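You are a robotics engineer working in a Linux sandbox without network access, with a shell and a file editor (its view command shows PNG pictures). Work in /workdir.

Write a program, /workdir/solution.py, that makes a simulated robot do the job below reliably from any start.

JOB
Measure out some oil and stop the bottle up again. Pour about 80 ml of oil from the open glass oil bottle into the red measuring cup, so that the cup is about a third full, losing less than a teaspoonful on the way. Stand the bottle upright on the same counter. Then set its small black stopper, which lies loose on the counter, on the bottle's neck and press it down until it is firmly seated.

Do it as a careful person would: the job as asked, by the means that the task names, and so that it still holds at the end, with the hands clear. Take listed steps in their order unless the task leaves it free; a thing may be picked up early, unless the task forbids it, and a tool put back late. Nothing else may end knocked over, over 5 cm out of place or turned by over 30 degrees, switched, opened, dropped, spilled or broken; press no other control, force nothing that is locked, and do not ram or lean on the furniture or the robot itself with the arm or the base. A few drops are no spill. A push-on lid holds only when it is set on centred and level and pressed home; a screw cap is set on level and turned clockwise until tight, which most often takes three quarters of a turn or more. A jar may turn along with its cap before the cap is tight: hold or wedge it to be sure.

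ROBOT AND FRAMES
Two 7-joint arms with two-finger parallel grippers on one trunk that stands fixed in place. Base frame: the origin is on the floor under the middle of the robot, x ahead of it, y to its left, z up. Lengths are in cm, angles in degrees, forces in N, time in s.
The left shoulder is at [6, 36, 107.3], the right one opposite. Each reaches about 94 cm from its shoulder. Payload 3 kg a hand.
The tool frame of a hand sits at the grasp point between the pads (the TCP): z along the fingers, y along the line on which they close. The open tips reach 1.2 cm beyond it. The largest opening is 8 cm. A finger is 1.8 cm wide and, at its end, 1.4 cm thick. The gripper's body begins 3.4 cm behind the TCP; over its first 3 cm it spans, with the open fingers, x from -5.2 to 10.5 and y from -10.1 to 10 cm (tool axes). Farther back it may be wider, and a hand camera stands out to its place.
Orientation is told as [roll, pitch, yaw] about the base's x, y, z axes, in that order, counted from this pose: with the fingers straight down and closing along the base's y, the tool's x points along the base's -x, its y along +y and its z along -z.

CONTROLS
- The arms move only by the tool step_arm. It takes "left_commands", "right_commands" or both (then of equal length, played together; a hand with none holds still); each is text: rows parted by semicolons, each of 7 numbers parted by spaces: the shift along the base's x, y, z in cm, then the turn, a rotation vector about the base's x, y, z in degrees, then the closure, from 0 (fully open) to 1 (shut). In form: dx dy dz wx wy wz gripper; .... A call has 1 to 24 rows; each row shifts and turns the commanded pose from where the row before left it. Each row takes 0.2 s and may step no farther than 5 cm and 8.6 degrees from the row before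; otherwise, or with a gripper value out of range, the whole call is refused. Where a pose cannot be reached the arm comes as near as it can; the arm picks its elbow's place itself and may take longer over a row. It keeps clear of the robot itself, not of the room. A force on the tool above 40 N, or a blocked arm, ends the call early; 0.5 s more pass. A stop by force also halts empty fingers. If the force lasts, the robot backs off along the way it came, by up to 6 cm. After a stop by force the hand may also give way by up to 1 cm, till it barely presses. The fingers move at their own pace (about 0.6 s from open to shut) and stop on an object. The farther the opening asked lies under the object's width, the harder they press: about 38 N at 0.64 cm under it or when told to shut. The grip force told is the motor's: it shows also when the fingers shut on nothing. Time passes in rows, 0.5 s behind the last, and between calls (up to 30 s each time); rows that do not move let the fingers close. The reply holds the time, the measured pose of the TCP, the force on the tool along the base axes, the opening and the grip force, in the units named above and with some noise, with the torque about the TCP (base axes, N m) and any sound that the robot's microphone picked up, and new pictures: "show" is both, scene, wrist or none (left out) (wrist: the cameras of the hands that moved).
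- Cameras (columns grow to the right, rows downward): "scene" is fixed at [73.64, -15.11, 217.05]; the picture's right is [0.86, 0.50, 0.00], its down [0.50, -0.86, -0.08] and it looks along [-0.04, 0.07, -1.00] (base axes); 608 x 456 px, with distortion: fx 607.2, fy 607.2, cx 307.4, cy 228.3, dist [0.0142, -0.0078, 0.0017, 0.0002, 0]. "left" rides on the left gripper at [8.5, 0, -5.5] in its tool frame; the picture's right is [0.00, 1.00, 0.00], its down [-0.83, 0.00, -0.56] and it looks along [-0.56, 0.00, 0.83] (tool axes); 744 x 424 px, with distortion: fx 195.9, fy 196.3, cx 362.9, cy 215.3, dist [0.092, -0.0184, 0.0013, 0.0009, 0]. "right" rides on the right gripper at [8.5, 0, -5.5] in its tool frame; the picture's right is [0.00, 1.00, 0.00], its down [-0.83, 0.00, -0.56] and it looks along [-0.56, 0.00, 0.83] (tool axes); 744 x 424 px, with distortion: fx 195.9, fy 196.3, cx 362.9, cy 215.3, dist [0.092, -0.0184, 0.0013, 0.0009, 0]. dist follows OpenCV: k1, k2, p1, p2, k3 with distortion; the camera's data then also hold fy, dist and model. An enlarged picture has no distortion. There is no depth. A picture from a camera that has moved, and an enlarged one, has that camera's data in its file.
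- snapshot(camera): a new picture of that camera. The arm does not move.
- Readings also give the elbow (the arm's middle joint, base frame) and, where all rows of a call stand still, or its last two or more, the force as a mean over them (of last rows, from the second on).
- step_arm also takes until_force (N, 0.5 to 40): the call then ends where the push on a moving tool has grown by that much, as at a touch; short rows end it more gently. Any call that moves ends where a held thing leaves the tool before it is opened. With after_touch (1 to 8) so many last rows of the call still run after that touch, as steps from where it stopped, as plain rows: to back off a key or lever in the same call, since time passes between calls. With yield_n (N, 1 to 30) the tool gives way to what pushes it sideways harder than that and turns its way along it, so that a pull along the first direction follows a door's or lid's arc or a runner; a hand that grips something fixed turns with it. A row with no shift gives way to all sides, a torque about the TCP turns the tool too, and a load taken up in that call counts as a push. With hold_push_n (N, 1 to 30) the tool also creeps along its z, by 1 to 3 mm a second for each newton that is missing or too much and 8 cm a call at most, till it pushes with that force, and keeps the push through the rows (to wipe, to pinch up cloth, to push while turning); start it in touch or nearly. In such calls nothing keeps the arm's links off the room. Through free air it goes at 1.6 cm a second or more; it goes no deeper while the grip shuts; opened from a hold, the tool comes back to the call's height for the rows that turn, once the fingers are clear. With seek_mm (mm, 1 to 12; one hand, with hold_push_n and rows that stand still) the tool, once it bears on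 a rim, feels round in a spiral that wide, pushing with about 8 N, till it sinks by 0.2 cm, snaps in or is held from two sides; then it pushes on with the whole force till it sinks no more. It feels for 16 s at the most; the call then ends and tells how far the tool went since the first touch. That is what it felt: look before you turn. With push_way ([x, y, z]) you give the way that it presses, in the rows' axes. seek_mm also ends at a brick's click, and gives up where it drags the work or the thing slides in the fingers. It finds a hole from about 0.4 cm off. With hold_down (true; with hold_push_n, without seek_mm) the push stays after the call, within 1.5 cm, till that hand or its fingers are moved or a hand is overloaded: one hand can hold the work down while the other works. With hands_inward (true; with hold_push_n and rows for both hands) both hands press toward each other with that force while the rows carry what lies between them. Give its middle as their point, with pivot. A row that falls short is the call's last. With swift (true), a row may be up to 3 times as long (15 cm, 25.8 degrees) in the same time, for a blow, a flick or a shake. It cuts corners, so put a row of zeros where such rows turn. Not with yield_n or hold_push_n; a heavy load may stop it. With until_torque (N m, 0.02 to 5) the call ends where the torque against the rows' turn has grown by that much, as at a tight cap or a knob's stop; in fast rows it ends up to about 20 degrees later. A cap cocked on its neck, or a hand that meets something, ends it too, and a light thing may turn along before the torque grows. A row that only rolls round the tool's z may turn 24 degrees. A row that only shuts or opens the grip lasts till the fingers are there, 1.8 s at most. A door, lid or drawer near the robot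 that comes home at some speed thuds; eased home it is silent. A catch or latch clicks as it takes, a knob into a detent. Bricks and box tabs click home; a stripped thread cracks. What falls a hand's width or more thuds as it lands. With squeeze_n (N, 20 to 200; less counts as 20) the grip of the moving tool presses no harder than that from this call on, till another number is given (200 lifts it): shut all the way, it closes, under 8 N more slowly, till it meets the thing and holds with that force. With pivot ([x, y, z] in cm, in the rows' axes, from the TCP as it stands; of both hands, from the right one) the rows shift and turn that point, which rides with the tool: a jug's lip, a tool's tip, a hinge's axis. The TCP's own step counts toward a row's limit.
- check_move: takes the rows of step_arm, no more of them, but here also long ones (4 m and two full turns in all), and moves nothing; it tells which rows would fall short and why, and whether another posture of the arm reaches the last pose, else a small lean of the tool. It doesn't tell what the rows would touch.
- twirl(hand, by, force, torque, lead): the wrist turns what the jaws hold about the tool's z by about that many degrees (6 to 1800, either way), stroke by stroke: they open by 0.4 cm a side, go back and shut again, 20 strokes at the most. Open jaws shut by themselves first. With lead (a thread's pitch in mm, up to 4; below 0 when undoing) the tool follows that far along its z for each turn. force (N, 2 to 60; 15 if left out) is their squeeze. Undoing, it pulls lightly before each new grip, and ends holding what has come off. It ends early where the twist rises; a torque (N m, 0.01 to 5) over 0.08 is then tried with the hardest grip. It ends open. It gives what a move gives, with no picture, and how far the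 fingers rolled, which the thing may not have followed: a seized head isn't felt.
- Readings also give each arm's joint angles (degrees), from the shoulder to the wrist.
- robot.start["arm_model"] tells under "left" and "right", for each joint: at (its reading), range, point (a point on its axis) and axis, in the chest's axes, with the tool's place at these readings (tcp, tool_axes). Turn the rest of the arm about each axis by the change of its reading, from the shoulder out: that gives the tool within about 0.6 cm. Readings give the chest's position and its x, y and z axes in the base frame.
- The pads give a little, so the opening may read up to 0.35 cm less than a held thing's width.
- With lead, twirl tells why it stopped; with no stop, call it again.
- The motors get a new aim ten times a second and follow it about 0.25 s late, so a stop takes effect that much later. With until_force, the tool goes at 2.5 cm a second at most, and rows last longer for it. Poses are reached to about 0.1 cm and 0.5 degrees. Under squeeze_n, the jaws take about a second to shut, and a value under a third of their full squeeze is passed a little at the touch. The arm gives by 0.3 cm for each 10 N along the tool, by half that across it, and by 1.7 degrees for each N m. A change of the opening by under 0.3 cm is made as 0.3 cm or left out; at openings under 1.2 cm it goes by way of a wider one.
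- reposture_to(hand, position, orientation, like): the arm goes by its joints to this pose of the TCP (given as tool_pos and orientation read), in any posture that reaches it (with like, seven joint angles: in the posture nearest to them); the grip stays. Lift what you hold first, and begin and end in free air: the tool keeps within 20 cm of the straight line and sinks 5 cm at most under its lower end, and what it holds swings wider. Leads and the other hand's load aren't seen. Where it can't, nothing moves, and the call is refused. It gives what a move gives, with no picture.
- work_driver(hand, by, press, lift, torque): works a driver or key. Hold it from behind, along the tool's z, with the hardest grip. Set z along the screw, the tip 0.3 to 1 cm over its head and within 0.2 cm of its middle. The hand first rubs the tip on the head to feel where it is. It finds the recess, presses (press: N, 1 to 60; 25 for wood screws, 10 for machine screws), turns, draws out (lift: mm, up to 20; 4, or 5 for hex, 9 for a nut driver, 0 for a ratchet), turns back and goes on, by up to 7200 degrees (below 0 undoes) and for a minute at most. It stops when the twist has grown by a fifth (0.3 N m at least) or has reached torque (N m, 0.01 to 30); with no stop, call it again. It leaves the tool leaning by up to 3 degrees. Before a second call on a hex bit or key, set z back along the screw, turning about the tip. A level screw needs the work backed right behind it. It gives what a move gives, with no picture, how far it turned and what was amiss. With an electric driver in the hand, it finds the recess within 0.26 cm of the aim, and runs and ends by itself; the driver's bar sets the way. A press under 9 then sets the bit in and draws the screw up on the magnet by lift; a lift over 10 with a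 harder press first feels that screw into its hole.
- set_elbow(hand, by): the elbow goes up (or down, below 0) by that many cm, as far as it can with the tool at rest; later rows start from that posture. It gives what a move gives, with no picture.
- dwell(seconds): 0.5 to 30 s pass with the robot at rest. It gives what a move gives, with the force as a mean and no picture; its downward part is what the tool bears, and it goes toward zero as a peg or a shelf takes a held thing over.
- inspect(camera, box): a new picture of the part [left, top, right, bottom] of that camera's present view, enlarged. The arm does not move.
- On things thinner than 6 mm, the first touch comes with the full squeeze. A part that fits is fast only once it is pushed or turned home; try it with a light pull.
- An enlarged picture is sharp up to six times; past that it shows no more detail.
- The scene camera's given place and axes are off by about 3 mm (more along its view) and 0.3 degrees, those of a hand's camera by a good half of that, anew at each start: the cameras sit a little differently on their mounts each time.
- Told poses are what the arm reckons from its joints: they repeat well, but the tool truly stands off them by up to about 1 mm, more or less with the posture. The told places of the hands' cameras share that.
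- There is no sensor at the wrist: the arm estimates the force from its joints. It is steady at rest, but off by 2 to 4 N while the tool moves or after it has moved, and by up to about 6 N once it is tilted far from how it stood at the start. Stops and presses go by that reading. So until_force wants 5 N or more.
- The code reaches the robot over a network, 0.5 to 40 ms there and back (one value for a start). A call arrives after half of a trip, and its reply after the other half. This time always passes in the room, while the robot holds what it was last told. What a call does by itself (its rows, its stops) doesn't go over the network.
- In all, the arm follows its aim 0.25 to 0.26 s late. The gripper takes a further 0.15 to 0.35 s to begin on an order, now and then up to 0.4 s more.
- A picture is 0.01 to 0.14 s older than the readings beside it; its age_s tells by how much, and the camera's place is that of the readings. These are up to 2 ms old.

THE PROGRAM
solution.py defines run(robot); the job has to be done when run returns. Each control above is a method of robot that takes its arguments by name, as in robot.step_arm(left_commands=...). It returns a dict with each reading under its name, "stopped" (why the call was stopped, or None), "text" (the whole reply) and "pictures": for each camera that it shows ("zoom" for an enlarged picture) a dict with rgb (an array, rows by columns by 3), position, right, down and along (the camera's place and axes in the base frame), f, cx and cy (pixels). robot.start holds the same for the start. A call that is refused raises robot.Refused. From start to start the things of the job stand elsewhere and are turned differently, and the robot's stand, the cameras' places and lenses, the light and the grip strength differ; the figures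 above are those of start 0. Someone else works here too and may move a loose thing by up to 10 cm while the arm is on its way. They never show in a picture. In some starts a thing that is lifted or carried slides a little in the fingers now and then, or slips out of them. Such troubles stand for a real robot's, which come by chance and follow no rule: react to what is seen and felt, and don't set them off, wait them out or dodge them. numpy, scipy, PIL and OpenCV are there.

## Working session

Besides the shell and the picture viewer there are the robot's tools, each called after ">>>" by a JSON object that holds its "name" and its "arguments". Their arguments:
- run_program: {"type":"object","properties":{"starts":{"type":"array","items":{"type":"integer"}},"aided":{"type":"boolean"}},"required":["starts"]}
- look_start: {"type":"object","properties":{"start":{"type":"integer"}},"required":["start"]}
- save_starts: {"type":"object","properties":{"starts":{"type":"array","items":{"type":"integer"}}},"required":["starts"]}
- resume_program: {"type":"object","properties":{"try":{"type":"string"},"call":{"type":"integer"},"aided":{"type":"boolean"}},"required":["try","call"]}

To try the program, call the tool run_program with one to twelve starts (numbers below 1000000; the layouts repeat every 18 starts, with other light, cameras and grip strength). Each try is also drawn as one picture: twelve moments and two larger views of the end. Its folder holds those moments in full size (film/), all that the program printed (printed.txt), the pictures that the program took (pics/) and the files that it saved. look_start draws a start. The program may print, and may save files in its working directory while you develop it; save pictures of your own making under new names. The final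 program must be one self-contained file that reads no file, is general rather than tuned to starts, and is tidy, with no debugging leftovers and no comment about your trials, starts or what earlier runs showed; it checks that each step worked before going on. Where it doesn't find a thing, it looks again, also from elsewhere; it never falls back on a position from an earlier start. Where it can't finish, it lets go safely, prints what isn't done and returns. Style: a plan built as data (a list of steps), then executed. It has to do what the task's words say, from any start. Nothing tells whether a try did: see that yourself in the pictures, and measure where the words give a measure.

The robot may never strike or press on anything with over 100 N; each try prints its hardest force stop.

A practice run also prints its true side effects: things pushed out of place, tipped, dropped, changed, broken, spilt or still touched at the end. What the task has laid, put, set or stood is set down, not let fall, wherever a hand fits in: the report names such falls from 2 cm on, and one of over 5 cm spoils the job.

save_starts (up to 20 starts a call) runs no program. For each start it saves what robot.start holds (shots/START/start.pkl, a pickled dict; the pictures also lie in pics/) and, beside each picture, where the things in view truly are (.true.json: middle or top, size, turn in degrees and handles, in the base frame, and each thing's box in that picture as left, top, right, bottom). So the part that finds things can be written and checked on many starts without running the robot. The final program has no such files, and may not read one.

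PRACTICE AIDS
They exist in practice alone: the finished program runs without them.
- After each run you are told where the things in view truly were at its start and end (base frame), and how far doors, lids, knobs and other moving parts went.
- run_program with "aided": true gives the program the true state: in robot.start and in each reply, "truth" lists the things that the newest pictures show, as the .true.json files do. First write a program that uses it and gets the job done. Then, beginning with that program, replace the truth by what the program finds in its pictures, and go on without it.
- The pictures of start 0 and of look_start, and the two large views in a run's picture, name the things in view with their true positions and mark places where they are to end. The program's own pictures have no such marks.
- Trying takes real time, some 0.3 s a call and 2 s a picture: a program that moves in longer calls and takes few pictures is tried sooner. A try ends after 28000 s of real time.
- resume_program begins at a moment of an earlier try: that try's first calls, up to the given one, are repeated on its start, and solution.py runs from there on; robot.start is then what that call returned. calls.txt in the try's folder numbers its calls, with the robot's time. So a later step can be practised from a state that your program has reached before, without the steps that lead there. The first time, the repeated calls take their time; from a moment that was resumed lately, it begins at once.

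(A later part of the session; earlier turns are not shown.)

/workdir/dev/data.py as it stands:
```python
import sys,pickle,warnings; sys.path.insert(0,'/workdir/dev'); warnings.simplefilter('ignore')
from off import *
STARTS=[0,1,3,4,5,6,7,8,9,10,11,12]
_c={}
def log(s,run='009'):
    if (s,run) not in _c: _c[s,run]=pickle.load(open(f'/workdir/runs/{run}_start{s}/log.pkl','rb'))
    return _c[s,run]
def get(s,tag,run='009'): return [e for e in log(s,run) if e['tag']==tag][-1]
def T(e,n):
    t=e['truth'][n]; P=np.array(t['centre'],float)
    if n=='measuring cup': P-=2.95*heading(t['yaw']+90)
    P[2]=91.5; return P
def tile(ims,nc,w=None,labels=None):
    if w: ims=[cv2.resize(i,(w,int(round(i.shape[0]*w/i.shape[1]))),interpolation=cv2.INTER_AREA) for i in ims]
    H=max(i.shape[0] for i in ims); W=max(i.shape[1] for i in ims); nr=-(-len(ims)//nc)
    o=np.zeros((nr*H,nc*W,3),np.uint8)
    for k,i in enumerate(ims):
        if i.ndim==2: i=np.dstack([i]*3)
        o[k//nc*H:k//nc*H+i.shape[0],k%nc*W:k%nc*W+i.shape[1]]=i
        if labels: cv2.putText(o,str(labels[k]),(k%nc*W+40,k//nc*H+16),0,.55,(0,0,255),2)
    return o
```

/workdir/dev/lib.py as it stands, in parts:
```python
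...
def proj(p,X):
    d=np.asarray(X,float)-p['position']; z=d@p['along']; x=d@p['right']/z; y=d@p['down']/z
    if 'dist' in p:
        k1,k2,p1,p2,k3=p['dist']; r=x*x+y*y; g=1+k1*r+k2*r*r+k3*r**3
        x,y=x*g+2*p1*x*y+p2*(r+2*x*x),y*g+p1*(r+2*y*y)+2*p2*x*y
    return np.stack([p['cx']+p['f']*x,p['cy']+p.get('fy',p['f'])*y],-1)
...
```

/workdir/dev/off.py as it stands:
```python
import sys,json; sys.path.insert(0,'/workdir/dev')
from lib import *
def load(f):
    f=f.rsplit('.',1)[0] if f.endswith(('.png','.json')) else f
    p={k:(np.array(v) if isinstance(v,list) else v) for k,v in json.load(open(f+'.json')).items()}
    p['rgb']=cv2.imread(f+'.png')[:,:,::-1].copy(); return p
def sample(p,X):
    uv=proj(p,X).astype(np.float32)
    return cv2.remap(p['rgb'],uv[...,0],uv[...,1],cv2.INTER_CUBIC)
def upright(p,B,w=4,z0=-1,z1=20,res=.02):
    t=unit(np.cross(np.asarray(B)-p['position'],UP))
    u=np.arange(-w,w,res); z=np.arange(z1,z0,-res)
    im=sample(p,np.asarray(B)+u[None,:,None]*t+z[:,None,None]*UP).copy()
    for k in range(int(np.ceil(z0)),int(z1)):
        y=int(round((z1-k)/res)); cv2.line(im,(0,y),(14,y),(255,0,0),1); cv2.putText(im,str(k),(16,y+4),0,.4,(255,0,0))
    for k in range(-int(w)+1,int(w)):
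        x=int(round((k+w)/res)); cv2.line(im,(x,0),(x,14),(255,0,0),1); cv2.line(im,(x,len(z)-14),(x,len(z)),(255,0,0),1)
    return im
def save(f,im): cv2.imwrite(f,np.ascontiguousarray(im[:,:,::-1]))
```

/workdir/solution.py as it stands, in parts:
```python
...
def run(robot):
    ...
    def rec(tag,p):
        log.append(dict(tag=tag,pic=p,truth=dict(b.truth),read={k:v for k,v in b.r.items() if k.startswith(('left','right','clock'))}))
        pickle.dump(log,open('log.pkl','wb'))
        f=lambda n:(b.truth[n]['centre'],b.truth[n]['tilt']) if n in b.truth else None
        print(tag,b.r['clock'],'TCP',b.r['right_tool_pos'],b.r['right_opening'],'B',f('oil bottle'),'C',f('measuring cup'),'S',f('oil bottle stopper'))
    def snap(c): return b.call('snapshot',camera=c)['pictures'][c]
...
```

View /workdir/v/a.png

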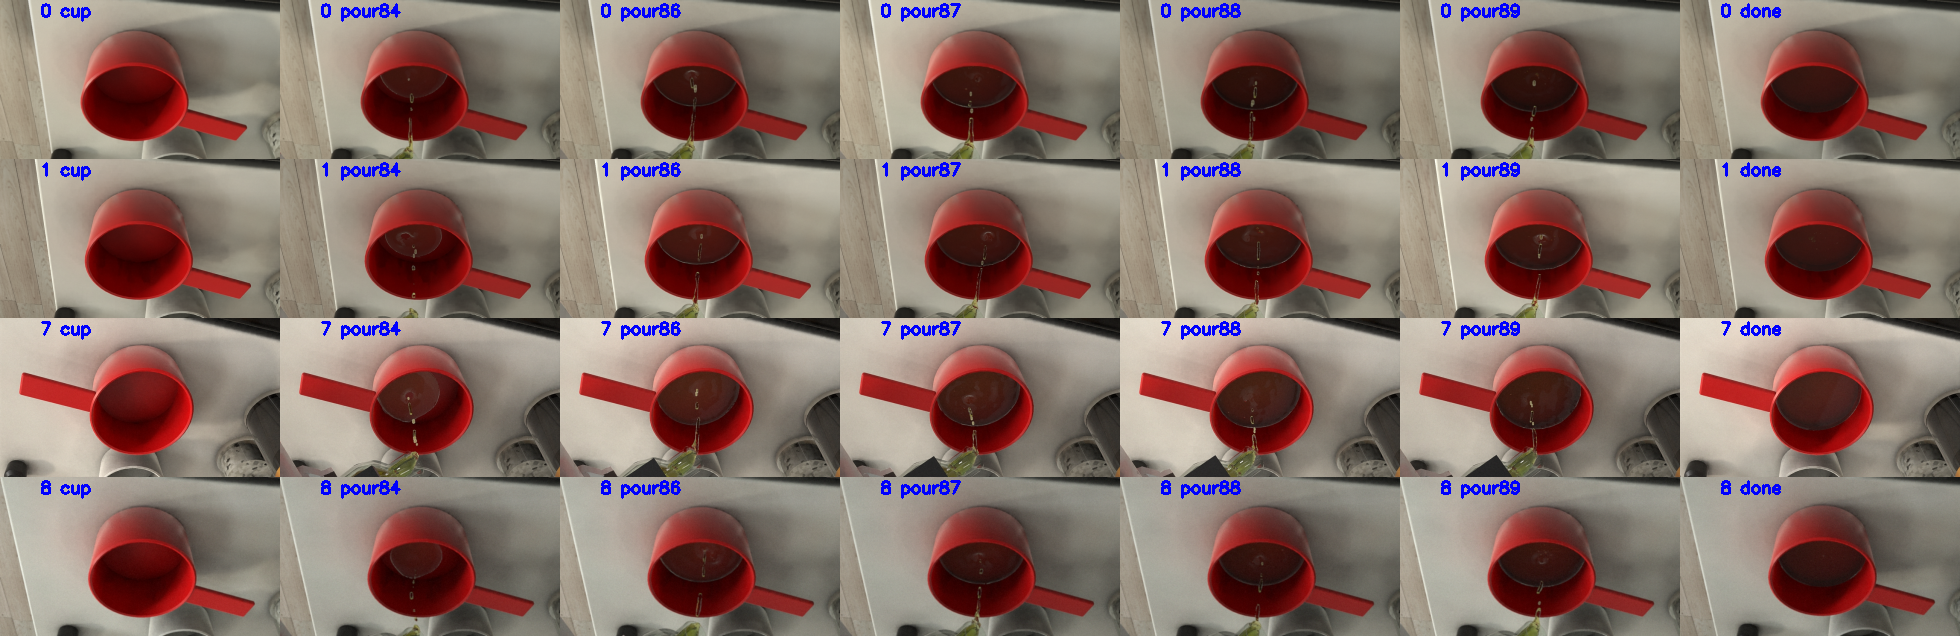

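View /workdir/v/b.png

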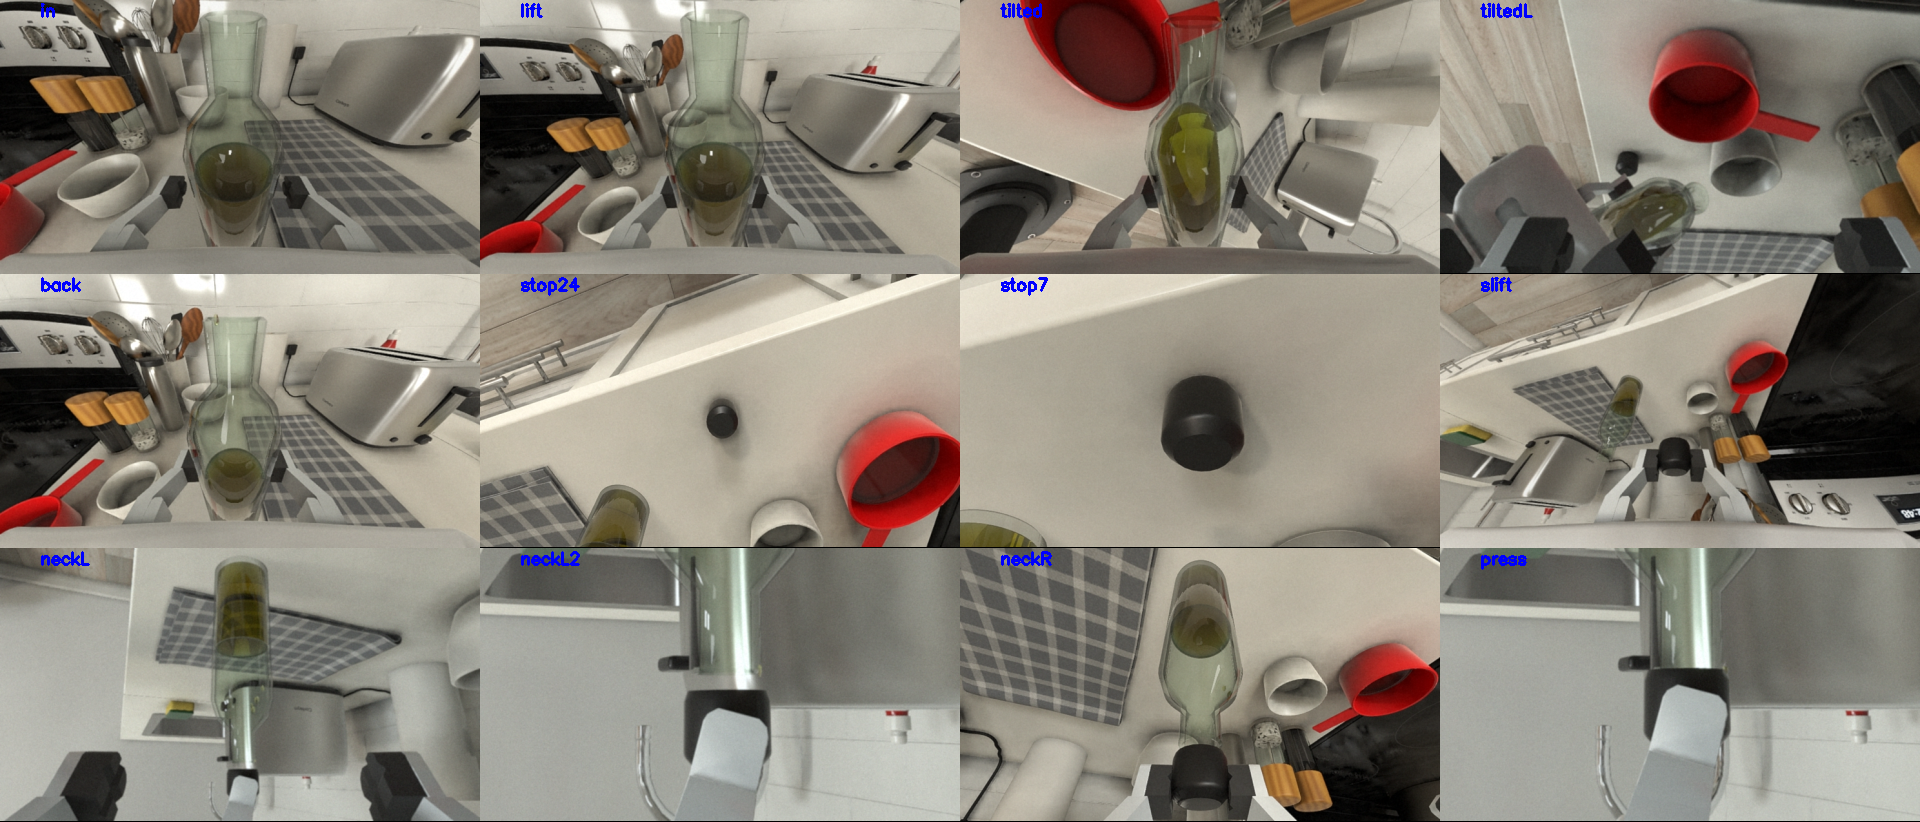

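```bash
cd /workdir; cat > dev/vis.py <<'E'
from collections import namedtuple
import cv2
import numpy as np
from scipy.ndimage import gaussian_filter1d, map_coordinates
from scipy.spatial.transform import Rotation

UP = np.array([0.0, 0.0, 1.0])

def unit(v):
    return v / np.linalg.norm(v, axis=-1, keepdims=True)

def heading(degrees):
    a = np.radians(degrees)
    return np.stack([np.cos(a), np.sin(a), np.zeros_like(a)], -1)

def turn(axis, degrees):
    return Rotation.from_rotvec(unit(axis) * np.radians(degrees)).as_matrix()

def rings(profile, count=72):
    around = heading(np.arange(count) * 360.0 / count)
    return np.concatenate([radius * around + height * UP for radius, height in profile])

class View:
    def __init__(self, picture):
        self.position = np.asarray(picture['position'], float)
        self.axes = np.array([picture['right'], picture['down'], picture['along']], float)
        self.focal = np.array([picture['f'], picture.get('fy', picture['f'])], float)
        self.centre = np.array([picture['cx'], picture['cy']], float)
        self.dist = picture.get('dist')
        rgb = picture['rgb'].astype(np.float32)
        top = rgb.max(2)
        pale = (rgb.min(2) > 0.7 * top) & (top > 0.6 * np.percentile(top, 95))
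        self.rgb = rgb / (np.median(rgb[pale], axis=0) if pale.any() else 170.0)

    def project(self, points):
        x, y, z = np.moveaxis((points - self.position) @ self.axes.T, -1, 0)
        z = np.maximum(z, 0.1 * np.hypot(x, y) + 1e-6)
        x, y = x / z, y / z
        if self.dist is not None:
            k1, k2, p1, p2, k3 = self.dist
            r = np.minimum(x * x + y * y, 4.0)
            gain = 1 + r * (k1 + r * (k2 + r * k3))
            x, y = x * gain + 2 * p1 * x * y + p2 * (r + 2 * x * x), y * gain + 2 * p2 * x * y + p1 * (r + 2 * y * y)
        return np.stack([x, y], -1) * self.focal + self.centre

    def pixels_per_cm(self, point):
        return self.focal[0] / abs((point - self.position) @ self.axes[2])

    def tone(self, thing):
        return self.rgb @ np.array(thing.tone, np.float32)

def sample(image, pixels):
    return map_coordinates(image, [pixels[..., 1], pixels[..., 0]], order=1, cval=np.nan)

Thing = namedtuple('Thing', 'name profile tone mask middle core ring step')
def is_red(r, g, b): return (r > 2.2 * g + 0.04) & (r > 2.2 * b + 0.04)
def is_olive(r, g, b): return (b < 0.72 * g - 0.02) & (r > 0.75 * g) & (r < 1.3 * g) & (g < 0.85)
def is_black(r, g, b): return np.maximum(np.maximum(r, g), b) < 0.45
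CUP = Thing('measuring cup', [(4.15, 0), (4.5, 5)], (1, -1, 0), is_red, 3.5, 3.2, 6.3, 0.12)
OIL = Thing('oil bottle', [(2.4, 1.5), (2.4, 13)], (0, 1, -1), is_olive, 3.5, 1.4, 4.6, 0.05)
STOPPER = Thing('stopper', [(1.3, 0), (1.3, 1.7), (0.95, 2.2)], (-1/3, -1/3, -1/3), is_black, 1.1, 0.8, 2.3, 0.12)

def vote(views, thing, feet):
    """How well each candidate foot point matches: the thing's colour at its core, and none around."""
    total, seen = np.zeros(len(feet)), np.zeros(len(feet))
    a = np.radians(np.arange(0, 360, 30.0))
    ring = np.stack([np.cos(a), np.sin(a)], -1)
    spots = np.concatenate([[[0, 0]], thing.core * ring[::2], thing.ring * ring[ring[:, 1] < (0.6 if thing is OIL else 2)]])
    for view in views:
        mask = cv2.blur(thing.mask(*np.moveaxis(view.rgb, -1, 0)).astype(np.float32), (2, 2))
        middle = feet + thing.middle * UP
        sight = unit(middle - view.position)
        across = unit(np.cross(sight, UP) + 1e-9)
        upward = np.cross(across, sight)
        values = sample(mask, view.project(middle[:, None] + spots[:, :1] * across[:, None] + spots[:, 1:] * upward[:, None]))
        score = values[:, :7].mean(1) - values[:, 7:].mean(1)
        total += np.nan_to_num(score)
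        seen += np.isfinite(score)
    return total

def outline(view, points, count=120):
    """Evenly spaced points on the outline of a convex point set, with their outward normals in the picture."""
    pixels = view.project(points)
    hull = cv2.convexHull(pixels.astype(np.float32), returnPoints=False)[:, 0]
    hull = np.append(hull, hull[0])
    along = np.r_[0, np.cumsum(np.linalg.norm(np.diff(pixels[hull], axis=0), axis=1))]
    at = (np.arange(count) + 0.5) / count * along[-1]
    rim = np.stack([np.interp(at, along, points[hull, k]) for k in range(3)], -1)
    edge = np.searchsorted(along, at) - 1
    tangent = unit(pixels[hull[edge + 1]] - pixels[hull[edge]])
    return rim, np.stack([tangent[:, 1], -tangent[:, 0]], -1)

def edges(tone, pixels, normals, reach):
    """Offset (pixels) and height of the best falling edge along each normal."""
    offsets = np.arange(-np.ceil(reach) - 4, np.ceil(reach) + 4.1, 0.5)
    tangents = normals[:, ::-1] * [-1, 1]
    lines = sum(sample(tone, (pixels + k * tangents)[:, None] + offsets[:, None] * normals[:, None]) for k in (-1, 0, 1)) / 3
    fall = np.nan_to_num(-gaussian_filter1d(lines, 2.0, axis=1, order=1)) * 2
    best = np.argmax((fall * np.exp(-0.5 * (offsets / reach) ** 2))[:, 8:-8], axis=1) + 8
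    rows = np.arange(len(best))
    before, peak, after = (fall[rows, best + k] for k in (-1, 0, 1))
    shift = np.clip(0.5 * (after - before) / np.maximum(2 * peak - before - after, 1e-6), -1, 1)
    return offsets[best] + 0.5 * shift, 4 * peak

def fit(view, thing, foot, free=np.eye(3), keep=None, pivot=None, reach=1.0, axes=np.eye(3), dbg=None):
    tone, model, foot = view.tone(thing), rings(thing.profile), np.array(foot, float)
    for width in np.geomspace(reach, 0.1, 10):
        rim, normals = outline(view, foot + model @ axes.T)
        if keep is not None:
            kept = keep((rim - foot) @ axes, rim)
            rim, normals = rim[kept], normals[kept]
        pixels, scale = view.project(rim), view.pixels_per_cm(foot + thing.middle * UP)
        offset, height = edges(tone, pixels, normals, max(2.0, width * scale))
        moves = [np.broadcast_to(way, rim.shape) for way in free]
        if pivot is not None:
            moves.append(np.cross(pivot, rim - foot))
        slope = np.stack([((view.project(rim + 0.01 * m) - pixels) * normals).sum(1) / 0.01 for m in moves], -1)
        trust, change = np.clip(height / (2 * thing.step), 0, 1) ** 2, np.zeros(len(moves))
        for _ in range(4):
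            weight = trust / (1 + ((offset - slope @ change) / max(0.5, 0.3 * width * scale)) ** 2)
            change = np.linalg.solve(slope.T @ (slope * weight[:, None]) + 1e-3 * scale ** 2 * np.eye(len(moves)), slope.T @ (weight * offset))
        change *= min(1, 2 / (np.linalg.norm(change) + 1e-9))
        foot = foot + change[:len(free)] @ np.asarray(free)
        if pivot is not None:
            axes = turn(pivot, np.degrees(change[-1])) @ axes
    good = (height > thing.step) & (np.abs(offset - slope @ change) < max(1.0, 0.06 * scale))
    if dbg is not None: dbg.update(pixels=pixels, normals=normals, offset=offset, height=height, good=good, scale=scale, rim=rim - foot)
    return foot, axes, good.mean()
E
cat > t1.py <<'E'
import sys,time; sys.path.insert(0,'dev')
from data import *
import vis as V, json
def grid(x0,x1,y0,y1,zs,st):
    return np.stack(np.meshgrid(np.arange(x0,x1,st),np.arange(y0,y1,st),zs,indexing='ij'),-1).reshape(-1,3)
def peaks(feet,sc,n=3,sep=5):
    sc=sc.copy(); out=[]
    for _ in range(n):
        k=sc.argmax(); out.append((feet[k],sc[k])); sc[np.linalg.norm(feet[:,:2]-feet[k,:2],axis=1)<sep]=-9
    return out
for s in range(18):
    st=pickle.load(open(f'shots/{s}/start.pkl','rb'))
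    tr={}
    import glob
    for f in glob.glob(f'shots/{s}/pics/*.true.json'):
        j=json.load(open(f)); 
        for t in (j if isinstance(j,list) else j['things']): tr[t['name']]=t
    e=dict(truth=tr)
    views=[V.View(p) for p in st['pictures'].values()]
    t=time.time(); feet=grid(45,110,-50,60,np.arange(70,110,2.),1.5); sc=V.vote(views,V.CUP,feet); pk=peaks(feet,sc,2,10); t=time.time()-t
    o=f'{s} C {pk[0][0]-T(e,"measuring cup")} {pk[0][1]:.2f} {pk[1][1]:.2f} ({t:.1f}s)'
    feet=grid(45,110,-50,60,[91.5],.5)
    for th,n in((V.OIL,'oil bottle'),(V.STOPPER,'oil bottle stopper')):
        pk=peaks(feet,V.vote(views,th,feet),2); o+=f' | {pk[0][0][:2]-T(e,n)[:2]} {pk[0][1]:.2f} {pk[1][1]:.2f}'
    print(o)
for s in STARTS:
    e=get(s,'survey'); views=[V.View(e['pic'])]; o=str(s)
    feet=grid(45,110,-50,60,[91.5],.5)
    for th,n in((V.CUP,'measuring cup'),(V.OIL,'oil bottle'),(V.STOPPER,'oil bottle stopper')):
        pk=peaks(feet,V.vote(views,th,feet),2); o+=f' | {pk[0][0][:2]-T(e,n)[:2]} {pk[0][1]:.2f} {pk[1][1]:.2f}'
    print(o)
E
python3 t1.py
```

```text
0 C [0.25 0.34 0.5 ] 2.72 0.84 (0.4s) | [-0.1 -0.4] 1.57 0.82 | [-0.4  0. ] 2.40 1.30
1 C [-0.55 -0.66  0.5 ] 2.83 0.88 (0.4s) | [ 0.9 -1.2] 1.46 0.81 | [-0.2 -0.5] 2.28 1.39Traceback (most recent call last):
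  File "/workdir/t1.py", line 24, in <module>
    pk=peaks(feet,V.vote(views,th,feet),2); o+=f' | {pk[0][0][:2]-T(e,n)[:2]} {pk[0][1]:.2f} {pk[1][1]:.2f}'
                                                                  ~^^^^^
  File "/workdir/dev/data.py", line 10, in T
    t=e['truth'][n]; P=np.array(t['centre'],float)
      ~~~~~~~~~~^^^
KeyError: 'oil bottle stopper'
```

```bash
cd /workdir; sed -i 's/    t=e\[.truth.\]\[n\]; P=/    if n not in e["truth"]: return np.full(3,np.nan)\n    t=e["truth"][n]; P=/' dev/data.py; python3 t1.py
```

```text
0 C [0.25 0.34 0.5 ] 2.72 0.84 (0.4s) | [-0.1 -0.4] 1.57 0.82 | [-0.4  0. ] 2.40 1.30
1 C [-0.55 -0.66  0.5 ] 2.83 0.88 (0.4s) | [ 0.9 -1.2] 1.46 0.81 | [-0.2 -0.5] 2.28 1.39
2 C [-0.65  0.    0.5 ] 2.68 0.92 (0.4s) | [0.  0.5] 2.20 0.92 | [nan nan] 2.87 1.40
3 C [ 0.04 -0.31  0.5 ] 2.83 0.85 (0.4s) | [ 1.3 -0.5] 1.45 0.86 | [0.4 0. ] 2.83 1.40
4 C [-0.75  0.34  0.5 ] 2.81 0.75 (0.4s) | [0.4 0.8] 1.78 0.77 | [-0.4  0.5] 2.56 1.56
5 C [ 0.15  0.84 -1.5 ] 2.61 1.00 (0.3s) | [ 0.7 -0.3] 2.67 0.91 | [nan nan] 2.87 1.41
6 C [-0.55 -0.16  0.5 ] 2.89 0.92 (0.4s) | [ 0.4 -0.3] 2.11 0.83 | [0.3 0. ] 2.57 1.15
7 C [-0.14  0.56 -1.5 ] 2.86 0.94 (0.4s) | [1.  0.2] 1.21 0.87 | [nan nan] 2.76 1.20
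8 C [-0.05 -0.16  0.5 ] 2.84 0.81 (0.4s) | [-0.6  0.5] 1.23 0.82 | [nan nan] 2.70 1.75
9 C [-0.64 -0.41  0.5 ] 2.92 0.99 (0.4s) | [0.5 0. ] 2.08 0.88 | [-0.4  0. ] 2.82 1.50
10 C [ 0.61 -0.11  0.5 ] 2.84 0.96 (0.4s) | [0.9 0. ] 1.59 0.66 | [nan nan] 2.76 1.19
11 C [-1.05  0.34  0.5 ] 2.91 0.93 (0.4s) | [ 0.6 -0.8] 1.47 0.65 | [-0.2  0. ] 2.66 1.38
12 C [ 0.35 -0.66 -1.5 ] 2.71 0.91 (0.4s) | [ 0.2 -0.1] 2.74 1.06 | [ 0.2 -0.5] 2.73 1.79
13 C [-0.35 -0.06  0.5 ] 2.89 0.89 (0.4s) | [0.9 0. ] 1.91 0.67 | [0.5 0.1] 2.71 1.25
14 C [-0.35  0.34  0.5 ] 2.76 0.98 (0.4s) | [0.7 0.1] 1.81 0.94 | [nan nan] 2.81 1.80
15 C [ 0.15 -0.16  0.5 ] 2.82 0.94 (0.4s) | [-0.1 -0.4] 1.90 0.88 | [nan nan] 2.80 1.32
16 C [ 0.33  0.14 -1.5 ] 2.78 0.79 (0.4s) | [1.4 0.5] 1.67 0.66 | [-0.6  0. ] 2.61 1.29
17 C [0.05 0.34 0.5 ] 2.80 0.82 (0.4s) | [ 1.  -0.5] 1.69 0.86 | [nan nan] 2.51 1.41
0 | [-1.25 -1.16] 1.00 0.46 | [-0.1 -6.9] 0.89 0.88 | [-0.4  0.5] 1.00 0.82
1 | [-0.55  0.84] 1.00 0.46 | [ 0.4 -3.2] 1.00 0.72 | [-0.2  0.5] 1.00 0.84
3 | [-0.46 -0.81] 1.00 0.38 | [ 0.3 -4. ] 1.00 0.76 | [ 0.4 -0.5] 0.94 0.84
4 | [-1.25 -0.66] 1.00 0.46 | [ 0.4 -0.7] 1.00 0.89 | [0.1 0.5] 1.00 0.82
5 | [-0.35  0.34] 1.00 0.46 | [ 0.7 -0.8] 1.00 0.88 | [0.5 0. ] 0.97 0.83
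6 | [0.95 0.84] 1.00 0.37 | [ 0.4 -0.8] 1.00 0.89 | [0.3 0. ] 0.98 0.92
7 | [-0.14 -0.94] 1.00 0.39 | [ 3.5 -5.8] 0.89 0.79 | [0.3 0. ] 1.00 0.77
8 | [0.45 0.34] 1.00 0.34 | [-0.1 -3.5] 1.00 0.71 | [0.3 0. ] 1.00 0.81
9 | [-0.64  0.09] 1.00 0.32 | [ 1.  -1.5] 0.93 0.89 | [0.1 0.5] 1.00 0.84
10 | [-0.89 -0.61] 1.00 0.45 | [ 0.4 -3.5] 1.00 0.70 | [0.4 0.5] 1.00 0.92
11 | [-0.55 -1.66] 1.00 0.46 | [ 2.6 -6.3] 0.98 0.65 | [0.3 0. ] 1.00 0.87
12 | [-0.65  0.84] 1.00 0.46 | [ 4.7 -7.1] 0.97 0.85 | [0.2 0.5] 1.00 0.89
```

```bash
cd /workdir; cat > t2.py <<'E'
import sys,time; sys.path.insert(0,'dev')
from data import *
import vis as V
rng=np.random.default_rng(0)
def draw(p,d,sc=1.5):
    im=cv2.resize(p['rgb'],None,fx=sc,fy=sc,interpolation=cv2.INTER_CUBIC)
    for q,n,o,g in zip(d['pixels'],d['normals'],d['offset'],d['good']):
        x=(q+n*o+.5)*sc-.5; cv2.circle(im,(int(round(x[0])),int(round(x[1]))),1,(0,255,0) if g else (0,0,255),-1)
    c=d['pixels']*sc; a=np.maximum(c.min(0).astype(int)-20,0); b=c.max(0).astype(int)+20
    return im[a[1]:b[1],a[0]:b[0]]
ims=[]
for th,n,tags in((V.CUP,'measuring cup',['survey','cup','pour88']),(V.STOPPER,'oil bottle stopper',['survey','stop24','stop7'])):
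  for tag in tags:
    E=[];Q=[]
    for s in STARTS:
        e=get(s,tag); v=V.View(e['pic']); P=T(e,n); d={}
        f,_,q=V.fit(v,th,P+rng.uniform(-.7,.7,3),dbg=d); E.append(f-P); Q.append(q)
        if s in(0,7) : ims.append(draw(e['pic'],d))
    E=np.array(E); print(n,tag,'mean',E.mean(0),'sd',E.std(0),'max',abs(E).max(0),'q',np.array(Q))
save('v/a.png',tile(ims,6))
ims=[]
sides=lambda loc,rim:(loc[:,2]>1.6)&(loc[:,2]<12.9)
for tag in ['survey','pre16','pre7','in','stood','neckL','neckR']:
    E=[];Q=[]
    for s in STARTS:
        e=get(s,tag); v=V.View(e['pic']); P=T(e,'oil bottle'); d={}
        f,_,q=V.fit(v,V.OIL,P+np.r_[rng.uniform(-.7,.7,2),0],free=np.eye(3)[:2],keep=sides,dbg=d); 
        a=unit((P-v.position)*[1,1,0]); E.append([(f-P)@a,(f-P)@np.cross(UP,a)]); Q.append(q)
        if s in(0,) : ims.append(draw(e['pic'],d))
    E=np.array(E); print(tag,'mean',E.mean(0),'sd',E.std(0),'max',abs(E).max(0),'q',np.array(Q))
save('v/b.png',tile(ims,7))
E
python3 t2.py
```

```text
measuring cup survey mean [-0.21  0.08  0.05] sd [0.19 0.2  0.17] max [0.67 0.38 0.29] q [0.9  0.85 0.93 0.81 0.87 0.89 0.89 0.88 0.91 0.77 0.85 0.88]
measuring cup cup mean [-0.13  0.05  0.11] sd [0.2  0.19 0.15] max [0.59 0.42 0.36] q [0.71 0.73 0.69 0.71 0.7  0.69 0.77 0.73 0.77 0.72 0.72 0.72]
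measuring cup pour88 mean [-0.12  0.05  0.1 ] sd [0.2  0.2  0.15] max [0.58 0.42 0.36] q [0.72 0.72 0.7  0.7  0.69 0.72 0.74 0.72 0.74 0.72 0.7  0.75]
oil bottle stopper survey mean [-0.14 -1.33 -1.95] sd [0.33 0.35 0.39] max [0.63 2.01 2.57] q [0.89 0.9  0.93 0.91 0.9  0.91 0.9  0.92 0.95 0.89 0.92 0.92]
oil bottle stopper stop24 mean [ 0.15 -0.01 -0.56] sd [0.52 0.28 1.43] max [1.43 0.73 4.14] q [0.87 0.82 0.77 0.89 0.86 0.38 0.84 0.88 0.85 0.85 0.88 0.85]
oil bottle stopper stop7 mean [ 0.32 -0.09 -0.38] sd [0.21 0.18 0.15] max [0.68 0.34 0.74] q [0.92 0.93 0.93 0.96 0.95 0.94 0.94 0.95 0.94 0.93 0.97 0.93]
survey mean [ 3.28 -0.14] sd [1.76 0.22] max [5.97 0.69] q [0.84 0.76 0.77 0.51 0.63 0.82 0.53 0.77 0.5  0.84 0.64 0.61]
pre16 mean [ 0.83 -0.04] sd [0.26 0.13] max [1.26 0.27] q [0.76 0.71 0.68 0.65 0.68 0.56 0.59 0.6  0.69 0.79 0.51 0.73]
pre7 mean [ 0.64 -0.08] sd [0.37 0.17] max [1.17 0.39] q [0.47 0.58 0.51 0.44 0.57 0.51 0.4  0.47 0.44 0.58 0.52 0.52]
in mean [0.48 0.1 ] sd [0.4  0.17] max [1.01 0.51] q [0.15 0.1  0.1  0.21 0.05 0.19 0.12 0.16 0.17 0.15 0.19 0.13]
stood mean [ 0.96 -0.06] sd [0.84 0.2 ] max [3.54 0.61] q [0.55 0.53 0.59 0.49 0.46 0.53 0.47 0.49 0.45 0.46 0.33 0.39]
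neckL mean [ 2.04 -0.1 ] sd [1.97 0.25] max [5.56 0.53] q [0.56 0.55 0.51 0.52 0.55 0.47 0.3  0.29 0.37 0.31 0.26 0.45]
neckR mean [ 1.06 -0.03] sd [0.49 0.06] max [1.5  0.16] q [0.28 0.24 0.22 0.26 0.22 0.29 0.29 0.22 0.24 0.26 0.25 0.29]
```

View /workdir/v/a.png

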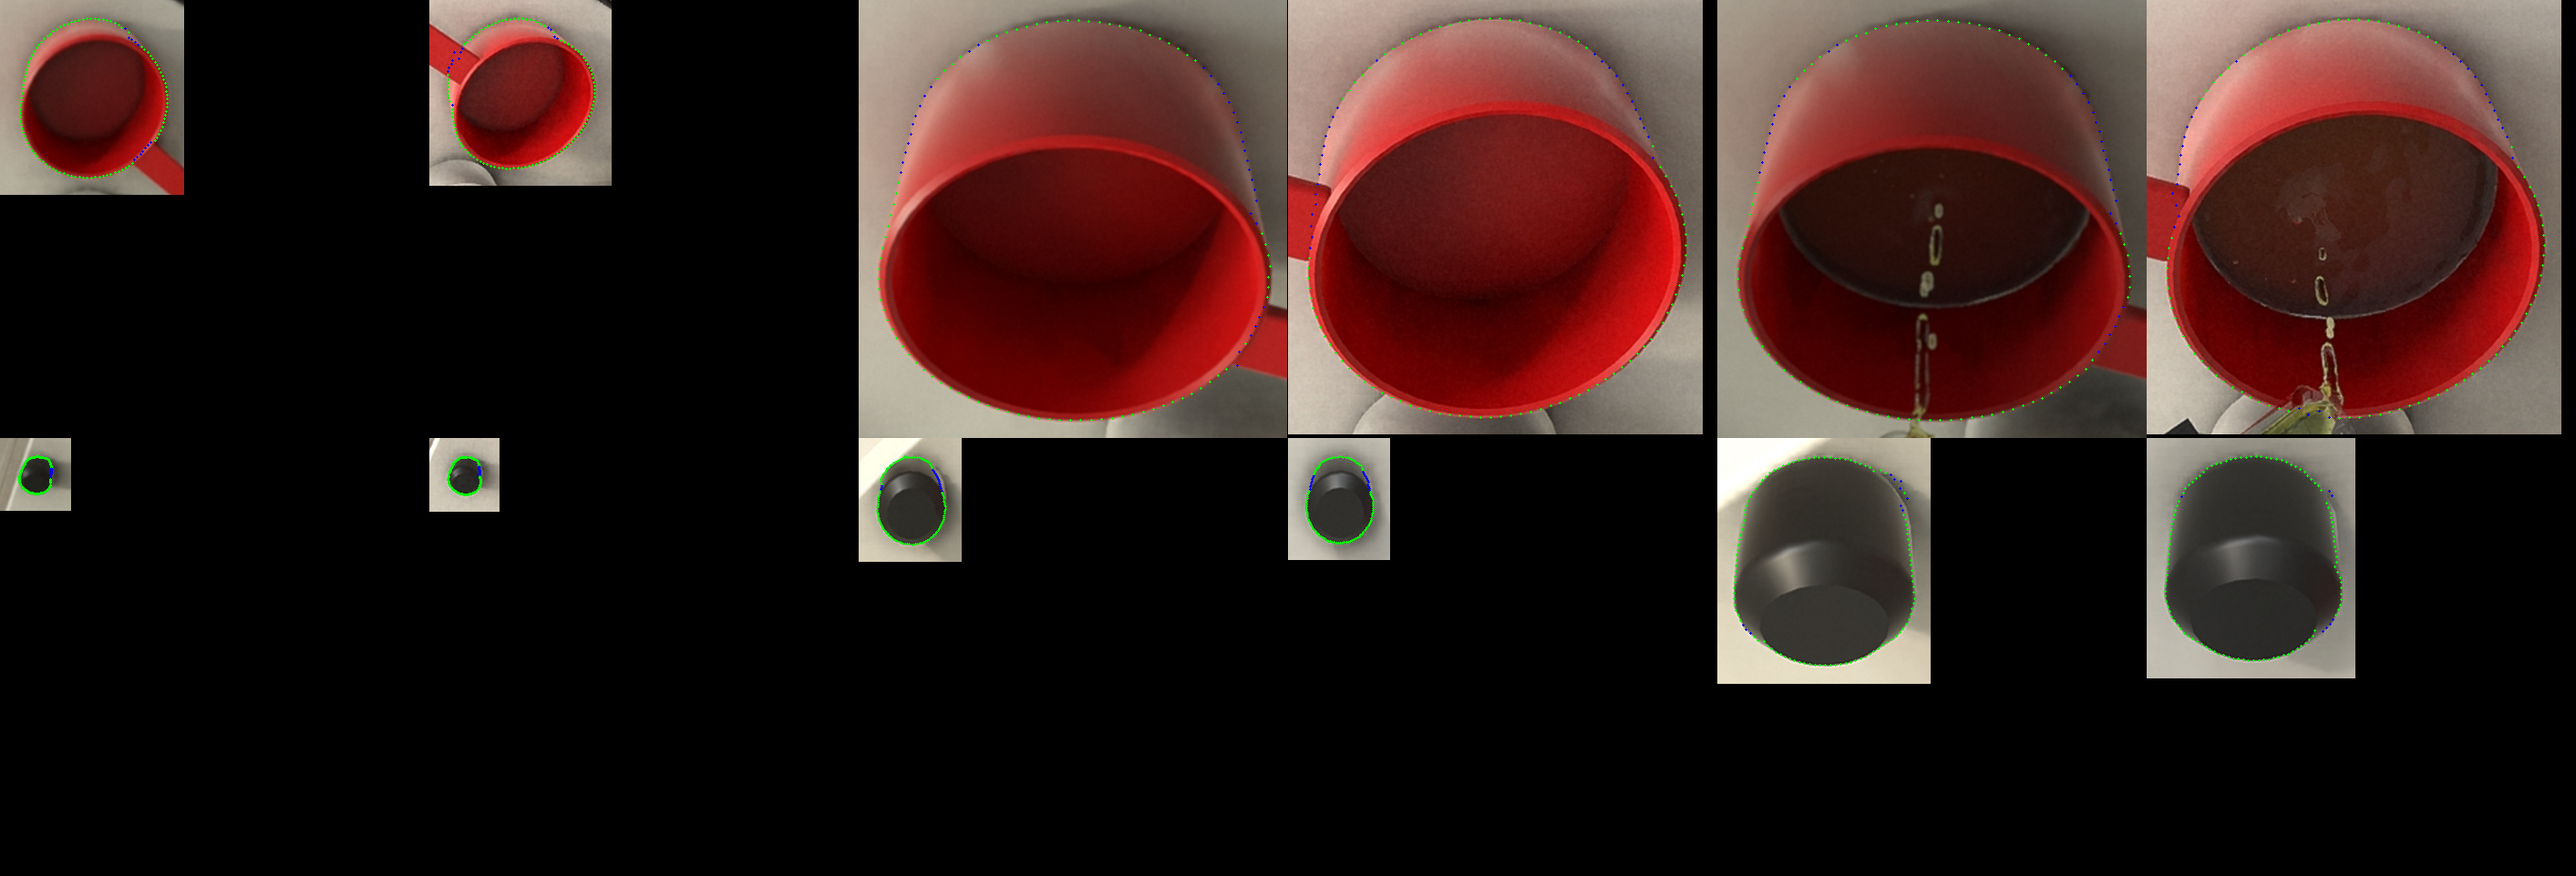

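View /workdir/v/b.png

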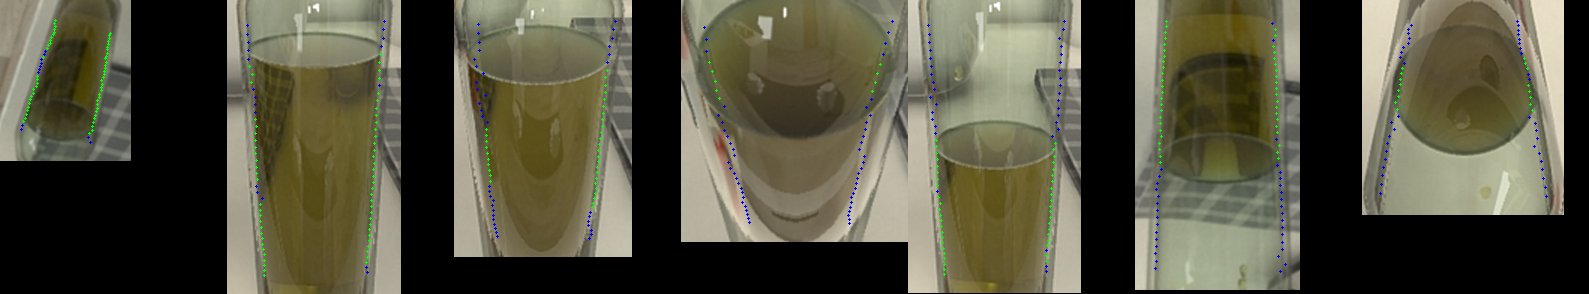

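```bash
cd /workdir; python3 -c "
import sys; sys.path.insert(0,'dev')
from data import *
ss=[0,1,4,6,7,9,10,12]
ims=[upright(get(s,t)['pic'],T(get(s,t),'oil bottle'),w=4,z0=-2,z1=22,res=.04) for t in ['neckL','neckR'] for s in ss]
save('v/a.png',tile(ims,8,None,ss*2))
ims=[upright(get(s,t)['pic'],T(get(s,t),'oil bottle'),w=2.5,z0=15,z1=22,res=.02) for t in ['neckL2'] for s in STARTS]
save('v/b.png',tile(ims,6,None,STARTS))
"
```

```text
(no output)
```

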